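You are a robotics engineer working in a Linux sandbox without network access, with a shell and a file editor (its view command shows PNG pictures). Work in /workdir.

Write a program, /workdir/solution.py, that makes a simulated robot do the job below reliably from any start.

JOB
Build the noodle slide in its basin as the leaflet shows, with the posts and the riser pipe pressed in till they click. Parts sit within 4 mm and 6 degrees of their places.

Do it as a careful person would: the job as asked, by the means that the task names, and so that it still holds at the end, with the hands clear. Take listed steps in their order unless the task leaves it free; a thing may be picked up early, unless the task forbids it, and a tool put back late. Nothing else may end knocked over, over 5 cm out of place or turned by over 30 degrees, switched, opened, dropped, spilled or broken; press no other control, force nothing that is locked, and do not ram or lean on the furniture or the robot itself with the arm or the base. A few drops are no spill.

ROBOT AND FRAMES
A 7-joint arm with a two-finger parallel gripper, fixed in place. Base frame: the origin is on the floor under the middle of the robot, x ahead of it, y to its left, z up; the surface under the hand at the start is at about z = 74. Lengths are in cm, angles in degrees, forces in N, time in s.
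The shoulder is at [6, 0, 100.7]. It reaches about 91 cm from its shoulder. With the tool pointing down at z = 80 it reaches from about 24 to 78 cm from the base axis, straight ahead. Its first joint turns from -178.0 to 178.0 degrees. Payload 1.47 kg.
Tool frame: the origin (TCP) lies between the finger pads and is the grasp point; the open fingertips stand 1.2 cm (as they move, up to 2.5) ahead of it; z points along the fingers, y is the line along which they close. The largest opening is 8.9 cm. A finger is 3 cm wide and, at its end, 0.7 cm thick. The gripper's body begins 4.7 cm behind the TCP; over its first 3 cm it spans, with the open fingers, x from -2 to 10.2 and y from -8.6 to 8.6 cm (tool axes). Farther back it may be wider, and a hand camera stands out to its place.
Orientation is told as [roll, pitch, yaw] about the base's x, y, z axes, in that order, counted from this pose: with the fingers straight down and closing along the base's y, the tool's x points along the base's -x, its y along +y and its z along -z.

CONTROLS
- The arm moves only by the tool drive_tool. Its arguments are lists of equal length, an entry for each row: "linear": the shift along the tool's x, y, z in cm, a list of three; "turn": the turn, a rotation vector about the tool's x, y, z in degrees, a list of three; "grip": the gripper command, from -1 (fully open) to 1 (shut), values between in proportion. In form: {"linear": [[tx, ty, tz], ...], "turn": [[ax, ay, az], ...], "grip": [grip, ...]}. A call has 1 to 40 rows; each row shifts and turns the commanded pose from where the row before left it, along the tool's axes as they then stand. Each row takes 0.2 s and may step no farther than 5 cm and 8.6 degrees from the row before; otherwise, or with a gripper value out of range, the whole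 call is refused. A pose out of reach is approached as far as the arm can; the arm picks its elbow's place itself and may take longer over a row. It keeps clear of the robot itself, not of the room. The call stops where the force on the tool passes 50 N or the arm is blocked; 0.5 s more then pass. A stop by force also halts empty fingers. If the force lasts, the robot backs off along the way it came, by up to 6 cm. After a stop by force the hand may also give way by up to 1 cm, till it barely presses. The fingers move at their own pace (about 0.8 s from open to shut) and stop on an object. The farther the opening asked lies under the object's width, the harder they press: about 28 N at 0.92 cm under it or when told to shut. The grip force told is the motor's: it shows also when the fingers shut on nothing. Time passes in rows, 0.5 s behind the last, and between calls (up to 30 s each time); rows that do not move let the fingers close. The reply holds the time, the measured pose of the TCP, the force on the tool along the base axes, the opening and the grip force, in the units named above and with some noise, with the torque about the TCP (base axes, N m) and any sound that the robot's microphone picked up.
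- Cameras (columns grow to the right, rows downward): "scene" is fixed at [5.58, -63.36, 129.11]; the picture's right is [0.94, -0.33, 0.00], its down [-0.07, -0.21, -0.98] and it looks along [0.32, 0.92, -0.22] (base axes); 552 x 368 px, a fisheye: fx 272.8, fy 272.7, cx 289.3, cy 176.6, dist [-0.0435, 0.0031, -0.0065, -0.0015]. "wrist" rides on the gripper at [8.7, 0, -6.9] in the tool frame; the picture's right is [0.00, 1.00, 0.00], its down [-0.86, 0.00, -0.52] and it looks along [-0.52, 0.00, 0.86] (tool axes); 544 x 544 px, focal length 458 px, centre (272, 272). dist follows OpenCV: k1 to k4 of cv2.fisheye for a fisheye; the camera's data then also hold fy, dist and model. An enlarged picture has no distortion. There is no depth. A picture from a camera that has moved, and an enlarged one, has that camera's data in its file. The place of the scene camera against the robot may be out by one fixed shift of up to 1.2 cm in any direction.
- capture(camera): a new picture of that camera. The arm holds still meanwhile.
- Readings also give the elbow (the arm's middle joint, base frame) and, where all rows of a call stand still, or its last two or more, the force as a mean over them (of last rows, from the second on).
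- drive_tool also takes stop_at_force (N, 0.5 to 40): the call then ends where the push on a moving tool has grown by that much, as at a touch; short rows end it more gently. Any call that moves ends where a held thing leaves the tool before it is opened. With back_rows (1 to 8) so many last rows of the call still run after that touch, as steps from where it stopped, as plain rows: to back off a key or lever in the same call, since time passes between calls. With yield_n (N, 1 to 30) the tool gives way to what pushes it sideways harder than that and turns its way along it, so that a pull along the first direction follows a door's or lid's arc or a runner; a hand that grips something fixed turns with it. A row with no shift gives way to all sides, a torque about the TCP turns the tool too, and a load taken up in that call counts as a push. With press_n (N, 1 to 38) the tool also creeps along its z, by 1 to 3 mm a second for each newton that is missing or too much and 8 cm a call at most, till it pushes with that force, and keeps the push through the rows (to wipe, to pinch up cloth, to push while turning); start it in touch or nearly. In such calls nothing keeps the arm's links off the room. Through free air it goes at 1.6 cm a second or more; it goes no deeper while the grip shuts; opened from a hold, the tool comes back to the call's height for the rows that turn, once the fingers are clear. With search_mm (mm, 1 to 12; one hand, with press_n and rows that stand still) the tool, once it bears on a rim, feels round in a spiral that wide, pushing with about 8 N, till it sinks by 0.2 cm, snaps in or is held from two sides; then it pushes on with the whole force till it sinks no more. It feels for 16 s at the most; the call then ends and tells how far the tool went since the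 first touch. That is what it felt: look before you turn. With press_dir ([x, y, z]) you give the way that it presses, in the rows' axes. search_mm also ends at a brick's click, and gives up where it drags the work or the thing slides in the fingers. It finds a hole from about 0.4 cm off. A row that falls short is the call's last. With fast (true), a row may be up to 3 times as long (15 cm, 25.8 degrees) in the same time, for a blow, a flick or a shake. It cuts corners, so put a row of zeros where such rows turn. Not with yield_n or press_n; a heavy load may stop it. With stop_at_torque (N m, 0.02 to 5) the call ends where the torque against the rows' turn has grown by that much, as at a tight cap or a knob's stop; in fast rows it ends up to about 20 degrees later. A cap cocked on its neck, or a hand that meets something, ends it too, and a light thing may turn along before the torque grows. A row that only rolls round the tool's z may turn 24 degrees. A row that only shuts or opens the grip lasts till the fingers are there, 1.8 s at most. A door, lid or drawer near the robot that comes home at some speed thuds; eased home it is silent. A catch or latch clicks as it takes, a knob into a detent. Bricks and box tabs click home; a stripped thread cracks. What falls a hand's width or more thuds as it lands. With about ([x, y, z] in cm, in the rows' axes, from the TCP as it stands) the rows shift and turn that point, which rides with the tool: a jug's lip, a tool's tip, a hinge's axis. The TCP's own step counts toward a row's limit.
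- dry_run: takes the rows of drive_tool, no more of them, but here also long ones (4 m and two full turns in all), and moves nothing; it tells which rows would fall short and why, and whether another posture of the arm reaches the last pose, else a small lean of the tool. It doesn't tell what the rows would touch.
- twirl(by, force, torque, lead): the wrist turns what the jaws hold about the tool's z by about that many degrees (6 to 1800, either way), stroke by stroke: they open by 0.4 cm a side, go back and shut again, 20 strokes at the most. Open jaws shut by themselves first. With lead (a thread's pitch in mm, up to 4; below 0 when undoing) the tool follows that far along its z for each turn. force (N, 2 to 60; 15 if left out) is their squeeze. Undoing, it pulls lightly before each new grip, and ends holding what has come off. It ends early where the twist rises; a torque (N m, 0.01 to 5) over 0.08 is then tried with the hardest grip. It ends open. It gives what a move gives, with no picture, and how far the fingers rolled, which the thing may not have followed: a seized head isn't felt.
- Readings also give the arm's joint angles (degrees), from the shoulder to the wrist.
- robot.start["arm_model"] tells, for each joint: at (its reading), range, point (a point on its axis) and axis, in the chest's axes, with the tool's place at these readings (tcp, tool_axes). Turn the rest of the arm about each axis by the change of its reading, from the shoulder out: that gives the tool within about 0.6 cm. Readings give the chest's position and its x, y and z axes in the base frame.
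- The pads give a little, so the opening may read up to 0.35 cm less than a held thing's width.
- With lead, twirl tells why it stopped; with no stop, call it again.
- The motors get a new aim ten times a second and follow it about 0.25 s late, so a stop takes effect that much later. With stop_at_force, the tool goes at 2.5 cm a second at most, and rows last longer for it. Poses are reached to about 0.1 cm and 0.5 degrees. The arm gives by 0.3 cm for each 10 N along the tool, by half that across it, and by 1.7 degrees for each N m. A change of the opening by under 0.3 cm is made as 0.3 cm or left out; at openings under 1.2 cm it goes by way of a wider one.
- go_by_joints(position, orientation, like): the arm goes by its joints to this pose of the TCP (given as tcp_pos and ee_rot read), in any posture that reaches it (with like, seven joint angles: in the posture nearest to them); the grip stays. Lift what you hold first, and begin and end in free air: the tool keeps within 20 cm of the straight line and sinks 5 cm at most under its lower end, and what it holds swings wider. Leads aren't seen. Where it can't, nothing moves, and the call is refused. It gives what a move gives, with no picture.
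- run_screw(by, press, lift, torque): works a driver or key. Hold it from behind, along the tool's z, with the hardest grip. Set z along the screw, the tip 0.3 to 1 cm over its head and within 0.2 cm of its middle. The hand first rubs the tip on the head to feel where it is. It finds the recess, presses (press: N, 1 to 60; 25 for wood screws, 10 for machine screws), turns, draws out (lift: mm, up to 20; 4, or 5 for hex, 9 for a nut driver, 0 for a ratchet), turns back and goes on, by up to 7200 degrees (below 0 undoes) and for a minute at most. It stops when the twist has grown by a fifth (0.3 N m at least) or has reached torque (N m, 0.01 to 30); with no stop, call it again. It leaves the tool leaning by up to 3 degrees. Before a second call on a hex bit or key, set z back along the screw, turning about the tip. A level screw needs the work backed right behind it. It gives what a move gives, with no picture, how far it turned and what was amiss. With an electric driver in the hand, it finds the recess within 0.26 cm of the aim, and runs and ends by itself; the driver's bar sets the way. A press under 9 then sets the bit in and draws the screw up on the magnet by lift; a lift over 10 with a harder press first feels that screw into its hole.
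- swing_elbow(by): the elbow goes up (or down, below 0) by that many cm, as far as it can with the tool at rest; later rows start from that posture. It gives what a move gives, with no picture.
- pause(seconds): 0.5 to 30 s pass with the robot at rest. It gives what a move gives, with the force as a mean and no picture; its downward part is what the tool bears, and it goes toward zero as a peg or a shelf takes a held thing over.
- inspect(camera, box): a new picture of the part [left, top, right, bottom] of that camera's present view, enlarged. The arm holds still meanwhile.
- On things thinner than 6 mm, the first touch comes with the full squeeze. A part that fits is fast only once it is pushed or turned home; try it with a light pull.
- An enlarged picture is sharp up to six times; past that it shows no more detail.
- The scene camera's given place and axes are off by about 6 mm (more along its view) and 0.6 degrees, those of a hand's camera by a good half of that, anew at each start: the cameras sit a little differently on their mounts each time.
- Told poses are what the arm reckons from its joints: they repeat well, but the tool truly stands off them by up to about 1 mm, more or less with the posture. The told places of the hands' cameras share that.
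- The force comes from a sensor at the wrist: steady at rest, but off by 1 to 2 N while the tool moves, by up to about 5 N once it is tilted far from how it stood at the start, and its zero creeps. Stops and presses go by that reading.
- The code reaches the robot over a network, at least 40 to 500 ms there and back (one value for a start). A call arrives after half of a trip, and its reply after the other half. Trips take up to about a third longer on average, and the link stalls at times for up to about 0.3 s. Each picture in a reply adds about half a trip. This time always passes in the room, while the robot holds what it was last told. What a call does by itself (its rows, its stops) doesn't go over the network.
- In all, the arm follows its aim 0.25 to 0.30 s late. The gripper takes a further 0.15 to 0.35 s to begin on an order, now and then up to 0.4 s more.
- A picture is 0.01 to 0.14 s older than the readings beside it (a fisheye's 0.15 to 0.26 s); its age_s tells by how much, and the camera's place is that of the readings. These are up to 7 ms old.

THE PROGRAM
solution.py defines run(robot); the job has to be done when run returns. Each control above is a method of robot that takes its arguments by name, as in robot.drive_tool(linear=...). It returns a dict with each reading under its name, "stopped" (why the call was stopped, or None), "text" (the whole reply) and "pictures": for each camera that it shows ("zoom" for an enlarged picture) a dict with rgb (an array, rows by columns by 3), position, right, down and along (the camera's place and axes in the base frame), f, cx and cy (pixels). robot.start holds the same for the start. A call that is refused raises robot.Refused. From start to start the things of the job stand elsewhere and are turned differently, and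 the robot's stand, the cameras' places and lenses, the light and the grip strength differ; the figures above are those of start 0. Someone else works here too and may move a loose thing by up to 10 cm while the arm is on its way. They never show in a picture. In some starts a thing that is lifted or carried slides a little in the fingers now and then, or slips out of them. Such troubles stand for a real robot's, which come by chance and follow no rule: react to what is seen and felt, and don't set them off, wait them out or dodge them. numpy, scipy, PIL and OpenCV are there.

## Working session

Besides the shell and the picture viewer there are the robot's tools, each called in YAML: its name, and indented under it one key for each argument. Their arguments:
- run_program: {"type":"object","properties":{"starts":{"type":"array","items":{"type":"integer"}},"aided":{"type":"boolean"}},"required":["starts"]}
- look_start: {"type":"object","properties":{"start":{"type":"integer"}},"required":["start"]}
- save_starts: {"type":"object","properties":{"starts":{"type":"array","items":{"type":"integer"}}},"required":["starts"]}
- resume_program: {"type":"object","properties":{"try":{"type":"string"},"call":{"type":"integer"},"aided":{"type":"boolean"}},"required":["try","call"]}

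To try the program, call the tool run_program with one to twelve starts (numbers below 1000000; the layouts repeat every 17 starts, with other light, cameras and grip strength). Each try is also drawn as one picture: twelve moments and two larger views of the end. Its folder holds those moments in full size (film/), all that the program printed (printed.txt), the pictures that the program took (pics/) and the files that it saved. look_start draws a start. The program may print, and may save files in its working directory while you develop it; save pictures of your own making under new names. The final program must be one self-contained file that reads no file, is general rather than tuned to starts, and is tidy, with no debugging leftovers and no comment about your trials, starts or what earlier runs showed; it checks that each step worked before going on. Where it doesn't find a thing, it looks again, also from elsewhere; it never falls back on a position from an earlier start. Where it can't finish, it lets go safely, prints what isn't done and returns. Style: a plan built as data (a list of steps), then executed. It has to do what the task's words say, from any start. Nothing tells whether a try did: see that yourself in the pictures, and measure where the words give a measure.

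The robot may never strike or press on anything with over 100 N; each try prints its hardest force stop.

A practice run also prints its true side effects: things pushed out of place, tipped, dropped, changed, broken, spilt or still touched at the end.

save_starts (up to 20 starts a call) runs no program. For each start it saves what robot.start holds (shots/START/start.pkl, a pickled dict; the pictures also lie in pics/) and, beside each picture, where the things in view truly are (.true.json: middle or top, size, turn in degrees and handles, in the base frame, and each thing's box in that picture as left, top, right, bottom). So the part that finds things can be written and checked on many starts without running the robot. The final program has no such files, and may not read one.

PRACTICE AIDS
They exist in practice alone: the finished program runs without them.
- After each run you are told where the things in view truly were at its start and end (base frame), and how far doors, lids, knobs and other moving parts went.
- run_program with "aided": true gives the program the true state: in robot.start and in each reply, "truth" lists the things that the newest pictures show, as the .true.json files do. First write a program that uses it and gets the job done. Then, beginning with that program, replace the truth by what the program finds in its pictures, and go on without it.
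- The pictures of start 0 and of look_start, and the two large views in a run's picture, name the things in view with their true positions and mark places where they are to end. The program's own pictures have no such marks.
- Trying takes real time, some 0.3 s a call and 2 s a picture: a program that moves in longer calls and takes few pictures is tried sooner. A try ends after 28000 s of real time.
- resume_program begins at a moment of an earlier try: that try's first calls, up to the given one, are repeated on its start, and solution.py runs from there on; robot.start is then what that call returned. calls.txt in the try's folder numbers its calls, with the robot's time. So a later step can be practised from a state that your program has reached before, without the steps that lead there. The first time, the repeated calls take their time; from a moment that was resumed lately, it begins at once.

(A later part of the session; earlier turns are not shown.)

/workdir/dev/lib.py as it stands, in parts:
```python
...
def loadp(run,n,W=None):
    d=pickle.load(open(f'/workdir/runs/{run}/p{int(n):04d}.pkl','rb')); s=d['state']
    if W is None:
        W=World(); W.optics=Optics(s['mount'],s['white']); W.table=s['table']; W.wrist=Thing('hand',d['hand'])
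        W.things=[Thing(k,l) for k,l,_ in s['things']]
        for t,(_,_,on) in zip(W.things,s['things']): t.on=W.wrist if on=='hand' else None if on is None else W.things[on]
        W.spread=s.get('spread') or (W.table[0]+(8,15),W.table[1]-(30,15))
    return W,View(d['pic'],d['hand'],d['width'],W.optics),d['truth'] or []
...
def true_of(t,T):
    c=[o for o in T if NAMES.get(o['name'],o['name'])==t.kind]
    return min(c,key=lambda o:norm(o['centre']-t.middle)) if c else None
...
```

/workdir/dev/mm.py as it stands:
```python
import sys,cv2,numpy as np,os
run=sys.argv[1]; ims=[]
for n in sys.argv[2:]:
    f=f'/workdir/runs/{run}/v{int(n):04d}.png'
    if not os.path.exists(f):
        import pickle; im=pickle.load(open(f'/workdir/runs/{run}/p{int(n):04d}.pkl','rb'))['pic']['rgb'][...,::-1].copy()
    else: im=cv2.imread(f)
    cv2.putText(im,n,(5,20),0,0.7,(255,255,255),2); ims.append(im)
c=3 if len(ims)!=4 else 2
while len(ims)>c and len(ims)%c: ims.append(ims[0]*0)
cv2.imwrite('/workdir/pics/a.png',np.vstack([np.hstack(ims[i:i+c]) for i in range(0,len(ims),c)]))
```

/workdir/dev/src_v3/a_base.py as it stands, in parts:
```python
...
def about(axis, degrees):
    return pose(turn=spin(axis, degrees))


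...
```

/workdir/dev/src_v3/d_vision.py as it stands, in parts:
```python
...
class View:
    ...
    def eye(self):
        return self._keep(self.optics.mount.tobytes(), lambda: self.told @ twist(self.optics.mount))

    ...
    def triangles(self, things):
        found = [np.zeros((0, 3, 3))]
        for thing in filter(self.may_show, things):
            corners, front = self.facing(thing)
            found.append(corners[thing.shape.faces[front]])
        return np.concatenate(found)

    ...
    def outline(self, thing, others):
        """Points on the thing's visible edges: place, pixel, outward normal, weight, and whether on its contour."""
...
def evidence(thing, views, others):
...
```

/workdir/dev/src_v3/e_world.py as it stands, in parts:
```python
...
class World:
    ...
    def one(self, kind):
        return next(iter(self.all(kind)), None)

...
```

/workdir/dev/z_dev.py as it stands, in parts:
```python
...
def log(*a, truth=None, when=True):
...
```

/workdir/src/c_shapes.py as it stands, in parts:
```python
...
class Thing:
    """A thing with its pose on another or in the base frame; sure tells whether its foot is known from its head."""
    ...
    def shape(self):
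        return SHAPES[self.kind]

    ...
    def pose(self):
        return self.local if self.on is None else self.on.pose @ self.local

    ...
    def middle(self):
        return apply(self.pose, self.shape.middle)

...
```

```bash
cd /workdir && python - <<'EOF'
import re,glob,collections,numpy as np
D=collections.defaultdict(list)
for f in sorted(glob.glob('runs/0[12][0-9]_*/log.txt')):
    for l in open(f):
        m=re.match(r'#(\d+) \S+ check (.*?) \((.*?)\) \[s(\S+) c(\S+) e(\S+) k(\S+)\] \[s(\S+) c(\S+) e(\S+) k(\S+)\](.*)',l)
        if m:
            s,c,e,k=map(float,m.groups()[7:11])
            D[m[2]].append((e,c*(2*e+k)/3,s,f[5:-8],m[1],m[3],m[12]))
for k,v in D.items():
    v.sort()
    print(k,len(v),'e pct',np.percentile([x[0] for x in v],[5,25,50]).round(2),'score pct',np.percentile([x[1] for x in v],[5,25,50]).round(2))
    for x in v[:6]: print('   ',x[0],round(x[1],2),*x[2:])
EOF
```

```text
strainer 157 e pct [0.69 0.74 0.77] score pct [0.75 0.8  0.82]
    0.66 0.74 0.9 021_start13 66 0.03 0.01 -0.13 -0.22 0.26 0.6  TRUE-EST (0.13 -0.11 0.1) tilt 0
    0.66 0.75 1.0 020_start16 122 -0.07 -0.01 0 0.09 1.21 0.09  TRUE-EST (0.12 -0.04 0.1) tilt 0
    0.66 0.77 0.6 029_start13 147 -0.01 0.04 -0.22 -0.62 1.02 0.23  TRUE-EST (-0.01 0 0.1) tilt 0
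    0.67 0.75 0.9 029_start13 67 -0.1 0.07 0 0.69 1.12 -0.87  TRUE-EST (0 0 0.1) tilt 0
    0.67 0.77 0.9 029_start0 64 0.03 0.01 -0.1 0.06 -0.24 0.52  TRUE-EST (0.05 -0.1 0.1) tilt 0
    0.68 0.71 0.4 023_start2 788 -0.05 0.02 0.06 -0.25 0.06 0.32  TRUE-EST (0.07 0.04 0.1) tilt 0
screen 87 e pct [0.58 0.68 0.71] score pct [0.38 0.46 0.49]
    0.44 0.34 0.9 021_start10 88 -0.42 -1.01 0.01 -3.78 0.9 0.3  TRUE-EST (-0.28 -1.11 0.1) tilt 0
    0.51 0.35 0.8 026_start2 94 0.91 -0.27 0.06 -3.5 -1.58 1.31  TRUE-EST (-0.04 -1.24 0.1) tilt 0
    0.56 0.4 0.9 021_start8 114 -0.02 0.03 0.06 0.07 0.14 0.43  TRUE-EST (0.11 -0.05 0.1) tilt 0
    0.58 0.38 0.9 020_start12 93 -0.04 -0.03 0.02 -0.05 0.04 0.37  TRUE-EST (0.09 0.02 0.1) tilt 0
    0.58 0.41 0.8 020_start11 98 0 0.03 0.06 0.07 0.35 0.03  TRUE-EST (0.1 0.02 0.1) tilt 0
    0.58 0.43 0.8 023_start2 121 -0.06 0.01 0.05 0.13 0.92 -0.44  TRUE-EST (-0.02 0.12 0.1) tilt 0
pump 124 e pct [0.66 0.74 0.77] score pct [0.71 0.8  0.83]
    0.53 0.62 0.8 023_start5 467 -0.07 0.17 0.14 1.01 0.88 0.05  TRUE-EST (0.31 0.14 0.05) tilt 0
    0.57 0.64 0.8 023_start5 601 -0.02 0.17 0.16 0.69 0.29 0.3  TRUE-EST (0.31 0.14 0.05) tilt 0
    0.61 0.67 0.8 023_start5 645 -0.09 0.41 0.13 1.43 1.01 -0.09  TRUE-EST (0.31 0.14 0.05) tilt 0
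    0.63 0.68 0.8 023_start5 511 0.1 0.15 0.14 -1.1 -1.28 0.24  TRUE-EST (0.31 0.14 0.05) tilt 0
    0.63 0.71 0.8 023_start5 352 -0.02 0.32 0.11 1.28 -0.84 -0.01  TRUE-EST (0.23 0.2 0.05) tilt 0
    0.63 0.71 0.7 017_start4 584 -0.01 0.01 0.02 -0.24 0.02 -0.04  TRUE-EST (0.06 0.15 0.05) tilt 0
dish 237 e pct [0.74 0.8  0.82] score pct [0.48 0.59 0.62]
    0.66 0.48 0.8 020_start11 225 -0.08 0.01 -0.02 -0.57 -0.53 -0.02  TRUE-EST (0.14 0.05 0.1) tilt 0
    0.68 0.47 0.5 029_start10 772 0.42 0.02 0.03 1.64 -0.14 0.03  TRUE-EST (0.1 0.15 0.1) tilt 0
    0.69 0.55 1.0 020_start11 669 -0.1 0.11 -0.02 0.03 -0.24 -0.01  TRUE-EST (0.23 0.14 0.1) tilt 0
    0.71 0.47 1.0 026_start12 365 0.15 0.14 -0.09 0.19 -1.46 -0.03  TRUE-EST (0.16 0.17 0.1) tilt 0
    0.71 0.5 0.7 020_start11 225 0.03 -0.09 0.01 -1.04 0.23 0.03  TRUE-EST (0.01 0.05 0.1) tilt 0
    0.72 0.37 0.4 020_start12 557 0.01 0 0.01 0.04 -0.62 0  TRUE-EST (0.27 -0.04 0.1) tilt 0
long chute 140 e pct [0.73 0.79 0.83] score pct [0.65 0.76 0.8 ]
    0.42 0.41 0.6 029_start0 648 0.07 -0.31 0.14 -1.03 -4.14 -1.01  TRUE-EST (-0.11 0.98 0.56) tilt 16 dyaw -3.9
    0.5 0.34 1.0 029_start0 687 0.27 -0.86 0.39 -2.25 -0.98 0.75  TRUE-EST (-0.1 1.1 0.56) tilt 15 dyaw -3.9
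    0.7 0.73 0.6 029_start10 772 -0.06 -0.05 0.1 0.87 -0.53 0.27  TRUE-EST (0.01 0.05 0.06) tilt 0 dyaw -0.7
    0.71 0.78 0.9 025_start11 588 0 -0.03 0.07 -0.95 -0.23 0.08  TRUE-EST (0.05 -0.08 0.06) tilt 0 dyaw -0.2
    0.72 0.75 0.9 025_start11 487 0.13 0.13 0.08 -0.37 -0.52 0.08  TRUE-EST (-0.04 0.1 0.06) tilt 0 dyaw -0.1
    0.73 0.69 0.8 029_start4 607 0 0.07 0 0.19 -0.24 0.14  TRUE-EST (-0.01 0.08 0.06) tilt 0 dyaw -0.2
short chute 63 e pct [0.7  0.78 0.82] score pct [0.61 0.72 0.76]
    0.59 0.63 1.0 020_start11 577 0.01 0.21 0.01 2.59 -0.05 -0.04  TRUE-EST (0.13 -0.04 0.15) tilt 0 dyaw -0.2
    0.63 0.59 0.9 025_start3 469 -0.09 0.07 -0.06 1.2 0.7 -0.03  TRUE-EST (-0.19 0.08 0.15) tilt 0 dyaw -0.1
    0.7 0.6 0.5 029_start0 815 0 -0.12 0.03 -1.71 0.26 -0.08  TRUE-EST (-0.14 0.11 0.15) tilt 0 dyaw 0.1
    0.7 0.61 0.5 029_start0 859 -0.01 -0.08 0.12 -0.53 0.79 0.42  TRUE-EST (-0.14 0.11 0.15) tilt 0 dyaw 0.1
    0.7 0.61 0.5 029_start0 881 -0.04 -0.03 0.07 -0.41 0.6 0.22  TRUE-EST (-0.14 0.11 0.15) tilt 0 dyaw 0.1
    0.73 0.63 0.6 029_start0 921 0.06 -0.14 -0.03 -2.28 0.08 -0.11  TRUE-EST (-0.14 0.11 0.15) tilt 0 dyaw 0.1
spout 55 e pct [0.57 0.63 0.67] score pct [0.67 0.72 0.74]
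    0.3 0.0 1.0 029_start0 782 0.02 0.14 -0.1 2.52 -1.25 0.22  TRUE-EST (-1.97 5.43 -20.85) tilt 90 dyaw 140.1
    0.54 0.67 1.0 021_start8 646 -0.04 0.03 -0.06 0.51 3.48 -0.46  TRUE-EST (0.1 -0.14 -0.15) tilt 4 dyaw 1.0
    0.56 0.7 1.0 021_start10 701 -0.03 0.18 -0.24 2.68 0.01 0.09  TRUE-EST (0.02 0.09 -0.15) tilt 3 dyaw 0.7
    0.57 0.69 1.0 017_start1 700 -0.09 -0.03 -0.08 -0.29 2.56 0.04  TRUE-EST (-0.12 -0.06 -0.15) tilt 3 dyaw 0.6
    0.57 0.69 1.0 017_start3 743 -0.05 -0.01 -0.09 -1.12 2.87 1.29  TRUE-EST (0.02 -0.14 -0.15) tilt 4 dyaw 0.1
    0.59 0.68 1.0 021_start13 744 -0.11 -0.1 -0.2 -0.19 3.08 0.87  TRUE-EST (-0.18 0.02 -0.15) tilt 4 dyaw 0.1
```

```bash
cd /workdir && for r in 029_start10 029_start4 029_start15; do echo == $r; grep -n -B8 -A3 TROUBLE runs/$r/log.txt | grep -v FLIPSTEP | cut -c1-200 | tail -60; done
```

```text
== 029_start10
97-#234 403s held (-0.04 0.05 0 -0.22 0.07 0.22) [s1.0 c0.89 e0.83 k0.90] TRUE-EST (0.03 -0.04 0.11) tilt 180
98-#236 407s basin (0.02 -0.04 0) [s0.3 c0.84 e0.73 k0.72] TRUE-EST (0 -0.02 0.03) tilt 0 dyaw 0.2
99-#236 407s held (0.06 -0.02 0 0.07 0.06 -0.02) [s1.0 c0.91 e0.77 k0.92] TRUE-EST (-0.05 -0.09 0.15) tilt 180
100-#240 413s lowered (-0.03 -0.05 1.99) F: [0.3, -0.1, -0.2] | w: 2.0 | stopped in row 11: touch
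101-#241 431s searched (-0.44 -0.23 -0.05) F: [8.3, 7.5, 5.8] | mean force: [0.34, -0.42, 6.83] | w: 2.0 | the tool went since the first touch: [-0.42, -0.2, 0.0]
102-#242 434s pressed 22 80.00 F: [3.8, 7.3, 21.6] | mean force: [4.13, 7.33, 20.52] | w: 2.0
103-#243 436s pressed 30 79.49 F: [4.0, 5.8, 24.9] | mean force: [2.91, 6.4, 26.36] | w: 2.0
104-#244 438s pressed 37 79.45 F: [1.2, 6.7, 35.8] | mean force: [1.3, 6.49, 35.67] | w: 2.0
105:#246 442s TROUBLE the short post does not click F: [0.5, -1.0, -0.3] | w: 4.35
106-#254 455s update short post (-0.54 -0.16 -0.13) [s1.0 c0.98 e0.72 k0.96] TRUE-EST (0.04 -0.12 0.18) tilt 180
107-#254 455s STEP short post 25.12 2.00 32 stage 90
108-#257 489s update short post (-0.27 -0.03 0) [s0.7 c0.90 e0.74 k0.99] TRUE-EST (0.31 -0.09 0.18) tilt 180
--
128-#333 608s held (-0.04 0.03 0.04 -0.16 -0.09 0.2) [s1.0 c0.90 e0.78 k0.79] TRUE-EST (-0.06 -0.09 0.1) tilt 179
129-#335 612s basin (0 -0.04 0.03) [s0.5 c0.93 e0.69 k1.00] TRUE-EST (0.01 0.02 0.03) tilt 0 dyaw -0.0
130-#335 612s held (-0.01 -0.01 -0.02 -0.15 0.14 0.31) [s1.0 c0.88 e0.82 k0.93] TRUE-EST (-0.02 -0.07 0.09) tilt 180
131-#339 618s lowered (0.01 0.02 2.04) F: [0.0, -0.6, -0.7] | w: 2.0 | stopped in row 12: touch
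132-#340 622s searched (0.03 -0.02 -0.12) F: [-0.2, -0.8, 1.0] | mean force: [-1.2, -0.93, 7.63] | w: 2.0 | the tool went since the first touch: [0.01, 0.01, -2.18] | stopped in row 8: it sank and bea
133-#341 624s pressed 22 79.81 F: [-8.6, -2.6, 22.4] | mean force: [-7.36, -2.62, 19.55] | w: 2.0
134-#342 626s pressed 30 79.39 F: [-9.8, -4.8, 28.0] | mean force: [-9.79, -4.35, 27.3] | w: 2.0
135-#343 628s pressed 37 78.81 F: [-11.4, -10.2, 38.0] | mean force: [-10.29, -8.75, 33.78] | w: 2.0
136:#345 632s TROUBLE the short post does not click F: [0.3, -1.3, -0.3] | w: 5.36
137-#353 645s update short post (0.04 -0.04 -0.06) [s0.7 c0.99 e0.81 k1.00] TRUE-EST (-0.03 0.01 0.11) tilt 180
138-#353 645s STEP short post 22.94 2.00 45 stage 90
139-#356 679s update short post (-0.09 0.13 0) [s0.6 c1.00 e0.86 k0.78] TRUE-EST (0.06 -0.12 0.11) tilt 180
--
242-#694 1295s basin (0.02 -0.01 0.1) [s0.1 c0.95 e0.76 k1.00] TRUE-EST (-0.07 -0.02 0.03) tilt 0 dyaw 0.2
243-#694 1295s held (0.04 -0.03 0.11 0.1 0.02 -0.14) [s0.8 c0.97 e0.75 k0.77] TRUE-EST (-0.13 -0.1 0.13) tilt 0 dyaw 0.1
244-#696 1298s held (0.02 0.02 0.02 0.08 0.05 -0.02) [s0.8 c0.97 e0.73 k0.79] TRUE-EST (-0.1 -0.09 0.14) tilt 0 dyaw -0.5
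245-#700 1306s lowered (-0.02 -0.08 0) F: [0.4, -0.4, 0.7] | w: 4.76 | stopped in row 20: touch
246-#703 1310s check long chute (0.05 0.06 0.01 0.22 0.02 -0.3) [s1.0 c0.97 e0.43 k0.76] [s1.0 c0.98 e0.85 k0.87] TRUE-EST (-0.12 -0.08 0.06) tilt 0 dyaw -0.8
247-#706 1315s update short chute (-0.07 0.06 -0.05) [s1.0 c1.00 e0.86 k0.99] TRUE-EST (-0.06 0 -0.01) tilt 0 dyaw -0.4
248-#706 1315s STEP short chute 6.95 4.68 31 goal
249-#710 1324s update short chute (0.28 -0.61 -0.04) [s0.8 c0.99 e0.83 k0.98] TRUE-EST (-0.34 0.61 -0.01) tilt 0 dyaw -0.6
250:#710 1324s TROUBLE the short chute is not where it was F: [0.7, -0.7, 0.5] | w: 7.2
251-#716 1336s update short chute (-0.28 0.6 -0.05) [s1.0 c0.99 e0.85 k0.99] TRUE-EST (-0.06 0.02 0) tilt 0 dyaw -0.4
252-#716 1336s STEP short chute 6.95 4.68 31 goal
253-#720 1346s update short chute (0.27 -0.62 -0.06) [s0.8 c0.99 e0.84 k0.98] TRUE-EST (-0.33 0.63 0.01) tilt 0 dyaw -0.6
254:#720 1346s TROUBLE the short chute is not where it was F: [1.1, -0.6, 0.2] | w: 7.2
255-#726 1357s update short chute (-0.3 0.62 -0.04) [s1.0 c1.00 e0.85 k0.99] TRUE-EST (-0.03 0.01 -0.01) tilt 0 dyaw -0.4
256-#726 1357s STEP short chute 6.95 4.68 31 goal
257-#730 1366s update short chute (0.3 -0.6 -0.07) [s0.8 c0.99 e0.86 k0.98] TRUE-EST (-0.33 0.61 0.01) tilt 0 dyaw -0.6
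258:#730 1366s TROUBLE the short chute is not where it was F: [0.7, -0.6, -0.1] | w: 7.2
259-#736 1379s update short chute (-0.29 0.59 -0.04) [s1.0 c1.00 e0.84 k0.99] TRUE-EST (-0.05 0.01 -0.02) tilt 0 dyaw -0.4
260-#736 1379s STEP short chute 6.95 4.68 31 goal
261-#740 1388s update short chute (0.05 0.04 -0.1) [s0.9 c0.96 e0.76 k0.88] TRUE-EST (-0.1 -0.02 0.05) tilt 0 dyaw -0.6
262-#744 1396s gripped short chute 4.68 F: [0.9, -0.7, -0.2] | mean force: [0.86, -0.73, 0.03] | w: 4.76
263-#748 1400s refused go_by_joints it found no way there; nothing moved (42.9 61.4 0.7 42.1 22.1 49.3 98.2) (36.31 46.14 0.35 61.24 -0.11 68.53 9.18) (61.49 41.15 90.32)
264-#753 1406s basin (-0.17 -0.08 -0.05) [s0.1 c0.69 e0.46 k0.71] TRUE-EST (0.07 0.11 0.03) tilt 0 dyaw 0.3
265-#753 1406s held poor [s1.0 c0.40 e0.43 k0.40]
266-#753 1406s held (0.39 -0.1 0.02 0.12 1.09 0.28) [s1.0 c0.40 e0.43 k0.40] TRUE-EST (0.12 -0.3 0.12) tilt 1 dyaw -0.2
267:#753 1406s TROUBLE the short chute is not seen in the fingers F: [0.7, 0.1, -0.6] | w: 4.76
268-#772 1443s match short chute (37.5 41.15 76.55) 0.00 [s1.0 c0.94 e0.75 k0.97] TRUE-EST (-0.1 -0.05 -0.05) tilt 0 dyaw -0.5
269-#772 1443s match short chute (35.16 41.44 76.02) 77.00 [s1.0 c0.37 e0.30 k0.24] TRUE-EST (2.24 -0.34 0.48) tilt 0 dyaw -5.6
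270-#772 1443s match short chute (37.49 41.14 76.46) 0.09 [s1.0 c0.96 e0.80 k0.98] TRUE-EST (-0.09 -0.04 0.04) tilt 0 dyaw -0.5
== 029_start4
69-#161 285s held (-0.01 -0.04 0.02 -0.05 0.01 -0.15) [s1.0 c0.77 e0.71 k0.45] TRUE-EST (0.06 0.18 0.09) tilt 0
70-#165 292s lowered (0.06 0.02 -0.02) F: [-0.5, 0.3, 0.4] | w: 4.44 | stopped in row 16: touch
71-#168 296s check dish (-0.04 0.04 0.02 -0.09 0.11 0.59) [s1.0 c0.78 e0.60 k0.66] [s1.0 c0.80 e0.83 k0.65] TRUE-EST (0.08 0.11 0.1) tilt 0
72-#172 301s update dish (0 0.08 0) [s1.0 c0.94 e0.80 k1.00] TRUE-EST (-0.06 0.15 0) tilt 0
73-#172 301s update long chute (-0.08 0.15 0.04) [s0.5 c0.93 e0.71 k0.97] TRUE-EST (-0.01 0.09 -0.08) tilt 0 dyaw -0.1
74-#172 301s STEP dish 3.13 4.50 15 goal
75-#175 306s update dish (0.02 0.12 0) [s1.0 c0.92 e0.71 k0.76] TRUE-EST (-0.08 0.03 0) tilt 0
76-#179 313s gripped dish 4.50 F: [-0.7, 0.1, 0.1] | mean force: [-0.58, -0.02, 0.08] | w: 4.35
77:#180 315s TROUBLE it slipped out of the fingers F: [-0.5, 0.0, -0.3] | w: 3.27 | stopped in row 5: the held thing left the tool; the commanded pose is now the measured one
78-#193 335s match dish (34.17 66.3 75.6) 0.00 [s1.0 c0.89 e0.71 k0.99] TRUE-EST (-0.07 0.2 0) tilt 0
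79-#193 335s match dish (34.07 66.2 76.19) 70.00 [s1.0 c0.31 e0.45 k0.84] TRUE-EST (0.03 0.3 -0.59) tilt 0
80-#193 335s match dish (34.16 66.3 75.73) 1.32 [s1.0 c0.93 e0.71 k0.99] TRUE-EST (-0.06 0.2 -0.13) tilt 0
--
186-#485 885s update short chute (0.03 0.08 -0.11) [s1.0 c0.99 e0.84 k0.99] TRUE-EST (-0.03 0.17 0.05) tilt 0 dyaw 0.2
187-#485 885s STEP short chute 15.16 4.68 31 goal
188-#489 912s update short chute (0.1 0.05 -0.13) [s1.0 c0.95 e0.72 k0.72] TRUE-EST (-0.13 0.12 0.07) tilt 0 dyaw 0.1
189-#493 920s gripped short chute 4.68 F: [-1.3, -0.1, -0.2] | mean force: [-1.25, -0.09, -0.15] | w: 4.77
190-#497 925s refused go_by_joints it found no way there; nothing moved (51.3 44.8 -3.7 42.7 8.6 41.9 133.7) (29.7 36.78 -1.4 46.52 11.12 75.08 62.95) (66.18 37.82 112.93)
191-#502 932s basin (-0.04 -0.01 0.21) [s0.4 c0.95 e0.70 k0.97] TRUE-EST (0.08 0.1 0.02) tilt 0 dyaw -0.4
192-#502 932s held poor [s1.0 c1.00 e0.41 k0.63]
193-#502 932s held (0.95 -0.03 0.15 -0.32 15.22 4.51) [s1.0 c0.97 e0.65 k0.45] TRUE-EST (-1.18 -1.19 1.64) tilt 3 dyaw 8.0
194:#502 932s TROUBLE the short chute has turned too far in the fingers F: [-0.7, 0.6, -0.1] | w: 4.77
195-#521 969s match short chute (34.96 -6.4 76.55) 0.00 [s1.0 c0.89 e0.84 k0.94] TRUE-EST (0.04 0.1 -0.05) tilt 0 dyaw -0.2
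196-#521 969s match short chute (34.2 -4 76.02) 77.00 [s1.0 c0.40 e0.38 k0.22] TRUE-EST (0.8 -2.3 0.48) tilt 0 dyaw -5.5
197-#521 969s match short chute (34.93 -6.4 76.49) 0.12 [s1.0 c0.89 e0.87 k0.95] TRUE-EST (0.07 0.1 0.01) tilt 0 dyaw -0.2
--
219-#565 1055s held (0.29 0.06 -0.2 0.07 0.47 0.77) [s0.5 c0.83 e0.57 k0.63] TRUE-EST (0.28 -0.06 -0.13) tilt 71 dyaw 0.0
220-#567 1060s held poor [s0.5 c0.87 e0.53 k0.58]
221-#567 1060s held (0.02 0.01 -0.08 0.11 -0.01 0.05) [s0.5 c0.87 e0.53 k0.58] TRUE-EST (0.31 -0.03 -0.19) tilt 71 dyaw 0.1
222-#571 1066s laid (0 -0.04 0.27) F: [-1.2, 0.1, -0.3] | w: 0.45 | stopped in row 7: touch
223-#581 1080s update long chute (0.33 0.4 0.11) [s1.0 c0.94 e0.72 k0.89] TRUE-EST (0.06 -0.36 -0.21) tilt 78 dyaw 0.4
225-#587 1101s update long chute (0.03 -0.06 -0.28) [s0.7 c0.92 e0.68 k0.83] TRUE-EST (0.03 -0.29 -0.13) tilt 78 dyaw 0.5
226-#591 1108s gripped long chute 2.86 F: [-0.6, 0.1, 0.3] | mean force: [-0.63, 0.11, 0.25] | w: 2.88
227:#594 1112s TROUBLE it slipped out of the fingers F: [-1.0, 0.1, 0.1] | w: 0.0 | stopped: the held thing left the tool; the commanded pose is now the measured one
228-#607 1129s match long chute None None [s0.0 c0.00 e0.00 k0.00]
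229-#607 1129s match long chute (42.66 -22.88 76.09) 77.00 [s1.0 c0.96 e0.66 k0.89] TRUE-EST (0.04 0.18 -0.09) tilt 78 dyaw 0.2
230-#607 1129s match long chute (42.65 -22.88 76.01) 78.43 [s1.0 c0.96 e0.71 k0.89] TRUE-EST (0.05 0.18 -0.01) tilt 78 dyaw 0.1
== 029_start15
93-#245 428s basin (0.15 -0.06 -0.05) [s0.4 c0.99 e0.80 k0.95] TRUE-EST (0.09 -0.08 0.03) tilt 0 dyaw -0.5
94-#245 428s held (-0.05 -0.04 -0.02 0.08 -0.81 0.06) [s0.9 c0.92 e0.91 k0.97] TRUE-EST (0.1 -0.04 0.09) tilt 179
95-#247 432s basin (-0.01 0 -0.05) [s0.1 c1.00 e0.73 k1.00] TRUE-EST (0.09 -0.09 0.03) tilt 0 dyaw -0.4
96-#247 432s held (0.01 -0.01 0 0.01 -0.07 0.06) [s0.9 c0.88 e0.88 k0.97] TRUE-EST (0.05 -0.04 0.12) tilt 179
97-#249 440s lowered (-0.02 0 0.03) F: [-0.9, -0.3, 0.0] | w: 1.96 | stopped in row 29: touch
98-#250 442s pressed 22 79.76 F: [-6.6, -4.5, 22.1] | mean force: [-6.41, -4.11, 19.96] | w: 1.96
99-#251 444s pressed 30 79.68 F: [-8.7, -6.2, 30.1] | mean force: [-8.77, -6.02, 28.94] | w: 1.96
100-#252 446s pressed 37 79.48 F: [-11.7, -7.1, 38.2] | mean force: [-10.85, -6.69, 35.52] | w: 1.96
101:#254 451s TROUBLE the short post does not click F: [-0.9, -0.1, -1.1] | w: 4.36
102-#262 464s update short post (-0.02 0.06 0.01) [s0.7 c1.00 e0.82 k0.99] TRUE-EST (0.06 -0.08 0.04) tilt 180
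103-#262 464s STEP short post 28.48 2.00 2 stage 180
104-#265 497s update short post (0.02 0 0) [s0.7 c0.99 e0.81 k0.97] TRUE-EST (0.04 -0.08 0.04) tilt 180
--
139-#404 758s held (-0.02 -0.06 -0.01 -0.02 -0.15 0.2) [s1.0 c0.94 e0.87 k0.77] TRUE-EST (0.08 -0.21 0.08) tilt 179
140-#406 762s basin (0.04 -0.05 0.25) [s0.2 c0.97 e0.64 k1.00] TRUE-EST (0.2 -0.2 0.03) tilt 0 dyaw -0.8
141-#406 762s held (-0.03 0.01 -0.03 0 -0.04 -0.04) [s1.0 c0.97 e0.86 k1.00] TRUE-EST (0.02 -0.2 0.08) tilt 180
142-#410 768s lowered (-0.02 0.05 2.07) F: [-1.4, 0.1, -0.8] | w: 1.96 | stopped in row 12: touch
143-#411 787s searched (-0.02 0.14 0.01) F: [1.6, -8.7, 8.9] | mean force: [-1.48, 0.33, 6.43] | w: 1.96 | the tool went since the first touch: [-0.06, 0.12, 0.0]
144-#412 789s pressed 22 80.55 F: [-2.1, -10.4, 20.9] | mean force: [-1.89, -10.4, 20.58] | w: 1.96
145-#413 791s pressed 30 80.46 F: [-3.6, -10.2, 29.7] | mean force: [-3.86, -10.73, 28.66] | w: 1.96
146-#414 793s pressed 37 79.57 F: [-1.3, 0.2, 0.6] | mean force: [-2.54, -9.81, 27.1] | w: 1.96 | stops so far: 1, the hardest at 50 N | stopped in row 5: the force on the tool passed its limit at 50 
147:#416 796s TROUBLE the short post does not click F: [-1.3, 0.4, -0.7] | w: 4.36 | stops so far: 1, the hardest at 50 N
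148-#424 808s update short post (0.07 0.21 -0.01) [s0.7 c0.98 e0.81 k0.99] TRUE-EST (0.02 -0.12 0.06) tilt 180
149-#424 808s STEP short post 24.96 2.00 30 stage 90
150-#427 842s update short post (-0.09 0.01 0) [s0.6 c0.99 e0.82 k1.00] TRUE-EST (0.1 -0.13 0.06) tilt 180
```

```bash
cd /workdir && python dev/mm.py 029_start10 706 710 740 753; grep -E "^ *(70[5-9]|710|73[7-9]|740)\b" runs/029_start10/calls.txt | cut -c1-300; cat dev/lib.py
```

```text
705 1315.3 s drive_tool
706 1315.4 s capture
707 1320.0 s go_by_joints
708 1322.5 s go_by_joints
709 1324.5 s drive_tool
710 1324.5 s capture
737 1383.6 s go_by_joints
738 1386.2 s go_by_joints
739 1388.1 s drive_tool
740 1388.2 s capture
import sys,pickle,glob,time
for f in 'a_base b_arm c_shapes d_vision e_world f_planner i_plan'.split(): exec(compile(open(f'/workdir/src/{f}.py').read(),f,'exec'))
def log(*a,**k): pass
NAMES={'noodle basin':'basin','noodle strainer':'strainer','pump screen':'screen','water pump':'pump','relish dish':'dish','pump spout':'spout','riser pipe':'riser'}
def loadp(run,n,W=None):
    d=pickle.load(open(f'/workdir/runs/{run}/p{int(n):04d}.pkl','rb')); s=d['state']
    if W is None:
        W=World(); W.optics=Optics(s['mount'],s['white']); W.table=s['table']; W.wrist=Thing('hand',d['hand'])
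        W.things=[Thing(k,l) for k,l,_ in s['things']]
        for t,(_,_,on) in zip(W.things,s['things']): t.on=W.wrist if on=='hand' else None if on is None else W.things[on]
        W.spread=s.get('spread') or (W.table[0]+(8,15),W.table[1]-(30,15))
    return W,View(d['pic'],d['hand'],d['width'],W.optics),d['truth'] or []
def pics(run): return sorted(int(f[-8:-4]) for f in glob.glob(f'/workdir/runs/{run}/p0*.pkl')+glob.glob(f'/workdir/runs/{run}/p1*.pkl'))
def true_of(t,T):
    c=[o for o in T if NAMES.get(o['name'],o['name'])==t.kind]
    return min(c,key=lambda o:norm(o['centre']-t.middle)) if c else None
def draw(V,things,out='/workdir/pics/a.png',cols=3,sz=544,col=False):
    ims=[]
    pal=np.array([(90,55,30),(0,200,0),(200,255,120),(60,100,255),(255,0,0),(255,200,0),(0,120,120),(255,255,255),(0,0,0)],'u1')
    for v in V:
        im=pal[v.colours] if col else v.rgb.copy()
        for t in things:
            if v.may_show(t):
                _,u,_,_,c=v.outline(t,v.triangles([o for o in things if o is not t]))
                for a,cc in zip(u.round().astype(int),c): im[a[1]:a[1]+2,a[0]:a[0]+2]=(255,0,255) if cc else (0,255,255)
        ims.append(cv2.resize(im,(sz,sz),interpolation=cv2.INTER_AREA))
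    while len(ims)>cols and len(ims)%cols: ims.append(ims[0]*0)
    cv2.imwrite(out,np.vstack([np.hstack(ims[i:i+cols]) for i in range(0,len(ims),cols)])[...,::-1])
```

View /workdir/pics/a.png

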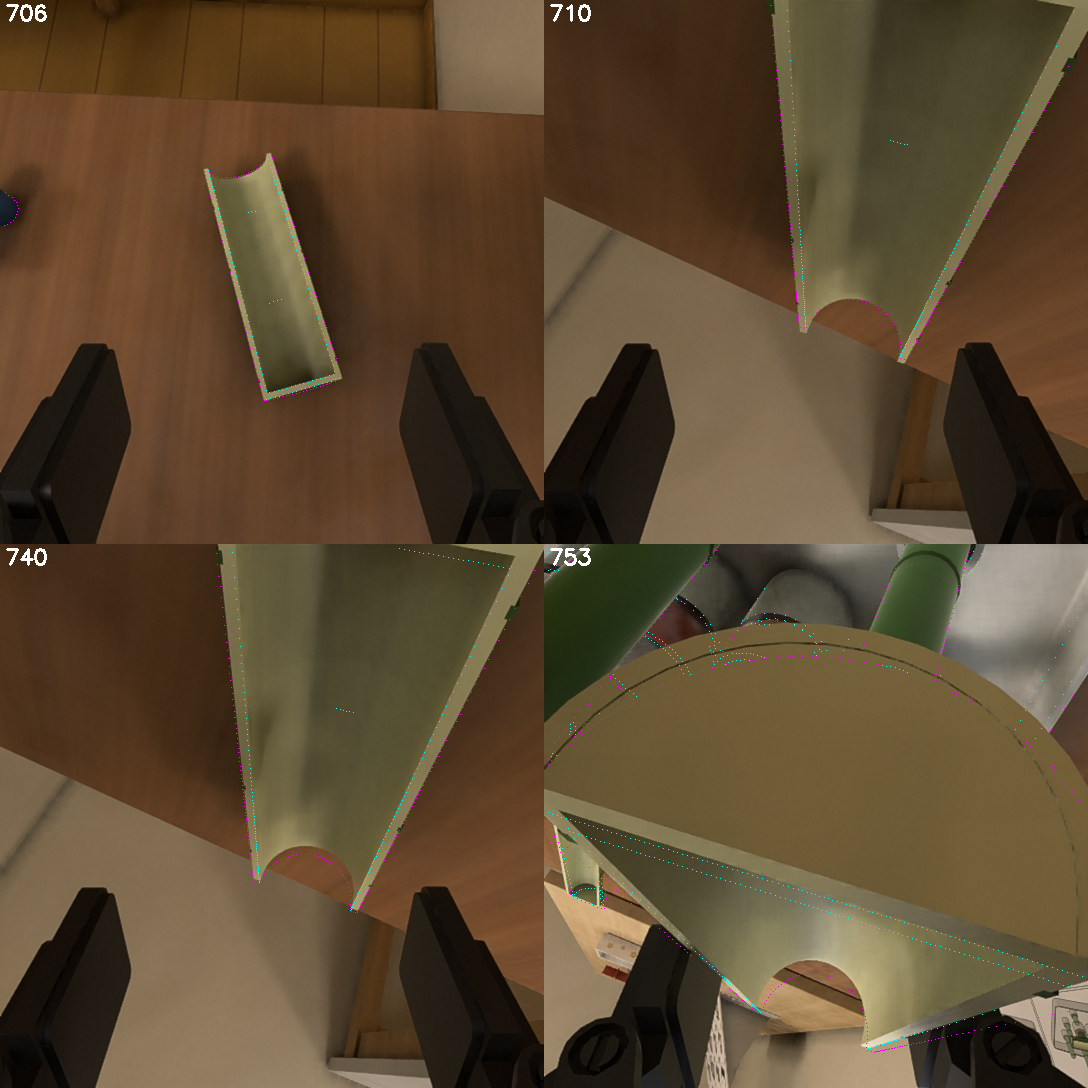

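```bash
cd /workdir && cat src/c_shapes.py
```

```text
# ---------------------------------------------------------------- shapes of the things

WOOD, GREEN, PALE, BLUE, RED, TAN, GREY, DARK, UNSEEN = range(9)
SLOPE = 4


def lathe(profile, x=0.0, y=0.0, arc=360):
    """A grid of points: a profile of (radius, height) turned about an upright axis."""
    radius, height = np.array(profile, float).T
    turn = np.radians(np.arange(0, arc + 1, 11.25))
    return np.stack([x + np.outer(radius, np.cos(turn)), y + np.outer(radius, np.sin(turn)),
                     np.outer(height, np.ones(len(turn)))], -1)


def rounded(profile, half_x, half_y, x=0.0, steps=4):
    """A grid of points: a profile of (offset, height) led round a rectangle; offset -1 is the middle."""
    offset, height = np.array(profile, float).T
    corner = np.r_[np.repeat(np.arange(4), steps + 1), 0]
    turn = np.radians(90 * corner + np.r_[np.tile(np.linspace(0, 90, steps + 1), 4), 0])
    ring = (offset >= 0)[:, None]
    return np.stack([x + ring * (np.outer(offset, np.cos(turn)) + half_x * np.array([1, -1, -1, 1])[corner]),
                     ring * (np.outer(offset, np.sin(turn)) + half_y * np.array([1, 1, -1, -1])[corner]),
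                     np.outer(height, np.ones(len(turn)))], -1)


def block(half_x, half_y, low, high, x=0.0):
    return rounded([(-1, low), (0, low), (0, high), (-1, high)], half_x, half_y, x, 1)


def socket(outer, mouth, bore, top, x, y, floor=0.8):
    return lathe([(outer, 0.8), (outer, top), (mouth, top), (bore, top - 0.16), (bore, floor), (0, floor)], x, y)


class Shape:
    """A mesh made of coloured grids, with its edges and an even cloud of points on its faces."""

    def __init__(self, pieces, spacing=0.22):
        self.corners = np.concatenate([grid.reshape(-1, 3) for grid, _ in pieces])
        faces, colours, first = [], [], 0
        for grid, colour in pieces:
            index = first + np.arange(grid.size // 3).reshape(grid.shape[:2])
            a, b, c, d = (part.ravel() for part in (index[:-1, :-1], index[:-1, 1:], index[1:, 1:], index[1:, :-1]))
            faces += [np.c_[a, b, c], np.c_[a, c, d]]
            colours += 2 * [np.repeat(np.broadcast_to(colour, len(grid) - 1), grid.shape[1] - 1)]
            first += index.size
        _, kept, same = np.unique(self.corners.round(4) + 0.0, axis=0, return_index=True, return_inverse=True)
        faces = kept[same.ravel()][np.concatenate(faces)]
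        a, b, c = self.corners[faces].transpose(1, 0, 2)
        normals = np.cross(b - a, c - a)
        area = norm(normals, axis=1) / 2
        real = area > 1e-7
        self.faces, self.colours, area = faces[real], np.concatenate(colours)[real], area[real]
        self.normals = normals[real] / (2 * area[:, None])

        sides = np.sort(self.faces[:, [0, 1, 1, 2, 2, 0]].reshape(-1, 2), 1)
        self.edges, one = np.unique(sides, axis=0, return_index=True)
        other = len(sides) - 1 - np.unique(sides[::-1], axis=0, return_index=True)[1]
        self.beside = np.c_[one, other] // 3
        self.sharp = np.einsum("ij,ij->i", *self.normals[self.beside.T]) < 0.8

        random = np.random.default_rng(0)
        face = random.choice(len(area), int(6 * area.sum() / spacing ** 2), p=area / area.sum())
        points = np.einsum("ij,ijk->ik", random.dirichlet([1, 1, 1], len(face)), self.corners[self.faces[face]])
        even = np.sort(np.unique(np.floor(points / spacing), axis=0, return_index=True)[1])
        self.points, self.point_faces = points[even], face[even]
        hull = np.r_[self.corners, self.points]
        self.cloud = hull[np.unique(np.floor(hull / 0.5), axis=0, return_index=True)[1]]
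        self.low, self.high = self.corners.min(0), self.corners.max(0)
        self.middle = (self.low + self.high) / 2
        self.radius = norm(self.corners - self.middle, axis=1).max()

    def resting(self, turn):
        """The pose of the shape, so turned, with its middle over the origin and its lowest point at zero."""
        return shift(*-apply(turn, self.middle)[:2], -apply(turn, self.corners)[:, 2].min()) @ turn


def rod_shape(radius, length, colour):
    return Shape([(lathe([(0, 0), (0.8 * radius, 0), (radius, 0.2 * radius), (radius, length - 0.2 * radius),
                          (0.8 * radius, length), (0, length)]), colour)])


def chute_shape(half, feet, rim):
    """A sloping half pipe on two sockets, closed at its high end (-x)."""
    outer, inner, back = 2.4, 2.1, 0.32 - half
    pipe = lathe([(0, -half), (outer, -half), (outer, half), (inner, half), (inner, back), (0, back)], arc=180)
    cut = np.array([[(-half, 0, 0), (back, 0, 0)], [(-half, outer, 0), (back, inner, 0)],
                    [(half, outer, 0), (half, inner, 0)]])
    slope = shift(z=rim) @ about(Y, SLOPE)
    pieces = [(pipe[..., [2, 0, 1]] * [1, -1, -1], [PALE, GREEN, PALE, PALE, PALE]),
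              (cut, PALE), (cut[:, ::-1] * [1, -1, 1], PALE)]
    return Shape([(apply(slope, grid), colour) for grid, colour in pieces]
                 + [(lathe([(0, 0), (1.43, 0), (1.43, rim - 2.25 - 0.07 * x), (0, rim - 2.25 - 0.07 * x)], x), GREEN)
                    for x in (-feet, feet)])


POST_SOCKETS = {"short": [(-2.2, -7), (8.8, -7)], "medium": [(11.8, 5.5), (11.8, -1.3)], "tall": [(-5.8, 7), (5.2, 7)]}
DISH_HOLDERS = [(-4, 0), (1.2, 0), (6.4, 0)]
PUMP_RING, STRAINER_RING = (-13.5, 7), (-11.2, -6.2)
RACK_SLOTS = [(x, 2.55) for x in (-7.5, -2.5, 2.5, 7.5)] + [(x, -2.6) for x in (-5, 0, 5)]
FLOOR = 0.8

SHAPES = {
    "basin": Shape(
        [(rounded([(1.6, 0.1), (1.6, 4.25), (1.26, 4.25), (1.26, FLOOR), (-1, FLOOR)], 16.4, 10.4), GREY),
         (socket(3.21, 3.0, 2.85, 1.7, *PUMP_RING), GREY), (socket(3.71, 3.5, 3.35, 1.4, *STRAINER_RING), GREY)]
        + [(socket(1.45, 1.17, 1.02, 3.2, *at), GREY) for pair in POST_SOCKETS.values() for at in pair]
        + [(socket(2.26, 2.02, 1.87, 4.2, *at, floor=3.6), GREY) for at in DISH_HOLDERS], 0.3),
    "leaflet": Shape([(apply(shift(z=1) @ about(Y, 30), block(0.15, 21, 0, 29.7, 0.15)), GREY),
                      (block(9.8, 20, 0, 0.3, 10.2), GREY)], 0.45),
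    "rack": Shape([(block(9.6, 4.75, 0, FLOOR), GREY)]
                  + [(socket(1.5, 1.25, 1.12, 2.7, *at), GREY) for at in RACK_SLOTS]),
    "strainer": Shape([(lathe([(0, 0), (3.22, 0), (3.22, 1.05), (4.5, 2.9), (4.5, 4.4), (4.2, 4.4), (4.2, 2.95),
                               (2.9, 1.1), (2.9, 0.3), (0, 0.3)]), TAN)]),
    "screen": Shape([(lathe([(2.45, 0), (2.77, 0), (2.77, 3.6), (2.45, 3.6), (2.45, 0)]),
                      [GREY, DARK, GREY, DARK])]),
    "pump": Shape([(lathe([(0, 0), (2.2, 0), (2.37, 0.17), (2.37, 5.18), (2.1, 5.45), (1.25, 5.45), (1.25, 7.3),
                           (0.98, 7.3), (0.82, 7.14), (0.82, 5.5), (0, 5.5)]), BLUE)]),
    "dish": Shape([(lathe([(0, 0), (1.75, 0), (1.75, 0.65), (2.25, 1.4), (2.25, 3.2), (1.95, 3.2), (1.95, 1.4),
                           (1.45, 0.65), (1.45, 0.3), (0, 0.3)]), 5 * [RED] + 4 * [DARK])]),
    "short post": rod_shape(1.0, 5.5, GREEN),
    "medium post": rod_shape(1.0, 10.5, GREEN),
    "tall post": rod_shape(1.0, 15.0, GREEN),
    "riser": rod_shape(0.8, 16.8, GREY),
    "long chute": chute_shape(11.27, 5.5, 4.69),
    "short chute": chute_shape(8.0, 3.4, 4.55),
    "spout": Shape([(lathe([(0, 0), (1.3, 0), (1.3, 3.4), (1.1, 3.6), (0, 3.6)]), BLUE),
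                    (lathe([(0, 0), (0.62, 0), (0.7, 2.4), (0, 2.4)], 4.23), BLUE),
                    (rounded([(-1, 2.1), (0.1, 2.1), (0.25, 2.25), (0.25, 3.2), (0.1, 3.35), (-1, 3.35)],
                             2.23, 0.55, 2.48, 2), BLUE)]),
}

RODS = ("riser", "tall post", "medium post", "short post")
CHUTES = ("long chute", "short chute")
FIXTURES = ("basin", "leaflet", "rack")
ROUND = RODS + ("strainer", "screen", "pump", "dish")
ENDS_ALIKE = RODS + ("screen",)
TILTS = {"strainer": (0, 66, 88, 180), "dish": (0, 70, 90, 180), **dict.fromkeys(ENDS_ALIKE + ("pump",), (0, 90))}
ROLLS_AND_DIPS = {"spout": ((0, 0), (90, 6), (-90, 6), (180, 3)),
                  **dict.fromkeys(CHUTES, ((0, 0), (77, -0.9), (-77, -0.9), (180, SLOPE)))}


def rest_turns(kind):
    """The ways a thing can lie on the table, the upright one first."""
    if kind in ROUND:
        return [about(Y, tilt) for tilt in TILTS[kind]]
    return [about(Y, dip) @ about(X, roll) for roll, dip in ROLLS_AND_DIPS.get(kind, [(0, 0)])]


def hand_boxes(opening):
    """Boxes (x, y, z from; x, y, z to) round the half of the hand with y > 0, in tool axes; the finger first."""
    pad, tip = opening / 2, fingertip(opening)
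    return np.array([(-1.6, pad, tip - 4.15, 1.6, pad + 0.72, tip),
                     (-0.8, pad, tip - 4.2, 0.8, pad + 1.42, tip - 0.8),
                     (-1.4, pad, tip - 5.4, 1.4, pad + 1.8, tip - 4.0),
                     (-1.2, 0, -10, 1.2, pad + 3.4, tip - 4.7),
                     (-1.2, 0, -10, 1.2, 0.75 * pad + 6.1, tip - 5.9),
                     (-2.8, -1, -16, 3.4, 5.7, -4.3),
                     (-4.3, -1, -30, 4.3, 5.7, -7),
                     (-6.3, -1, -12.8, 0, 2.2, -7.8),
                     (7, -1, -11, 11.6, 2.6, -6.2),
                     (0, -1, -13.8, 9.5, 2, -8.7)])


def fingertip(opening):
    """How far the fingertips stand ahead of the TCP."""
    return np.sqrt(5.5 ** 2 - (opening / 2 - 0.9) ** 2) - 2.98


@dataclass(eq=False)
class Thing:
    """A thing with its pose on another or in the base frame; sure tells whether its foot is known from its head."""
    kind: str
    local: np.ndarray
    on: object = None
    sure: bool = True

    @property
    def shape(self):
        return SHAPES[self.kind]

    @property
    def pose(self):
        return self.local if self.on is None else self.on.pose @ self.local

    @property
    def middle(self):
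        return apply(self.pose, self.shape.middle)

    @property
    def tilt(self):
        return angle(self.pose[:3, 2], Z)

    @property
    def cloud(self):
        return apply(self.pose, self.shape.cloud)

    @property
    def end_for_end(self):
        """The pose with the ends swapped, in which the thing looks much the same."""
        if self.kind in CHUTES:
            pipe = shift(z=self.shape.high[2] - 0.07 * self.shape.high[0]) @ about(Y, SLOPE)
            return self.pose @ pipe @ about(Z, 180) @ inv(pipe)
        return self.pose @ shift(z=self.shape.high[2]) @ about(Y, 180)

    def move_to(self, place):
        self.local = place if self.on is None else inv(self.on.pose) @ place
```

```bash
cd /workdir && cat > /tmp/t.py <<'EOF'
exec(open('/workdir/dev/lib.py').read())
ims=[]
for n in (706,710,740,753):
    W,V,T=loadp('029_start10',n)
    t=W.one('short chute'); o=true_of(t,T)
    P=pose(o['centre'])@about(Z,o['yaw'])@pose(-t.shape.middle)
    print(n,o['centre'],o['yaw'],o['tilt'],o['size'] if 'size' in o else '', t.middle.round(2), 'eye',V.eye[:3,3].round(1), V.eye[:3,2].round(2), W.optics.mount.round(2))
    th=Thing('short chute',P)
    print(evidence(th,[V],[]))
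    im=V.rgb.copy()
    _,u,_,_,c=V.outline(th,V.triangles([]))
    for a,cc in zip(u.round().astype(int),c): im[a[1]:a[1]+1,a[0]:a[0]+1]=(255,0,255) if cc else (0,255,255)
    ims.append(im)
cv2.imwrite('/workdir/pics/a.png',cv2.resize(np.hstack([ims[1],ims[3]]),None,fx=1.7,fy=1.7)[...,::-1])
EOF
python /tmp/t.py
```

```text
706 [61.2, 59.7, 76.5] 108.0 0 [16.0, 4.8, 5.1] [61.33 59.64 76.55] eye [ 61.7  52.2 107. ] [-0.01  0.25 -0.97] [ 0.1  -0.11  0.26  0.11  0.11  0.14]
Evidence(seen=np.float64(1.0), colour=np.float64(0.9945652173913043), edges=np.float64(0.6320066246624743), contour=np.float64(0.990163556539365))
710 [61.2, 59.7, 76.5] 108.0 0 [16.0, 4.8, 5.1] [61.26 59.7  76.55] eye [64.2 49.1 86.2] [-0.13  0.85 -0.51] [ 0.1  -0.11  0.26  0.11  0.11  0.14]
Evidence(seen=np.float64(0.8461538461538461), colour=np.float64(0.9415584415584417), edges=np.float64(0.14006964411753603), contour=np.float64(0.5011282583553444))
740 [61.2, 59.7, 76.5] 108.0 0 [16.0, 4.8, 5.1] [61.25 59.69 76.55] eye [64.  49.  86.2] [-0.12  0.84 -0.52] [ 0.1  -0.11  0.26  0.11  0.11  0.14]
Evidence(seen=np.float64(0.8469945355191257), colour=np.float64(0.9354838709677419), edges=np.float64(0.18636032121706303), contour=np.float64(0.5843565251242265))
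753 [57.4, 18.1, 89.6] -72.0 1 [16.0, 4.8, 5.1] [57.54 18.13 89.62] eye [54.4 28.7 93.5] [ 0.13 -0.84 -0.52] [ 0.1  -0.11  0.26  0.11  0.11  0.14]
Evidence(seen=np.float64(1.0), colour=np.float64(0.3611111111111111), edges=np.float64(0.19771228435103744), contour=np.float64(0.18529131185920286))
```

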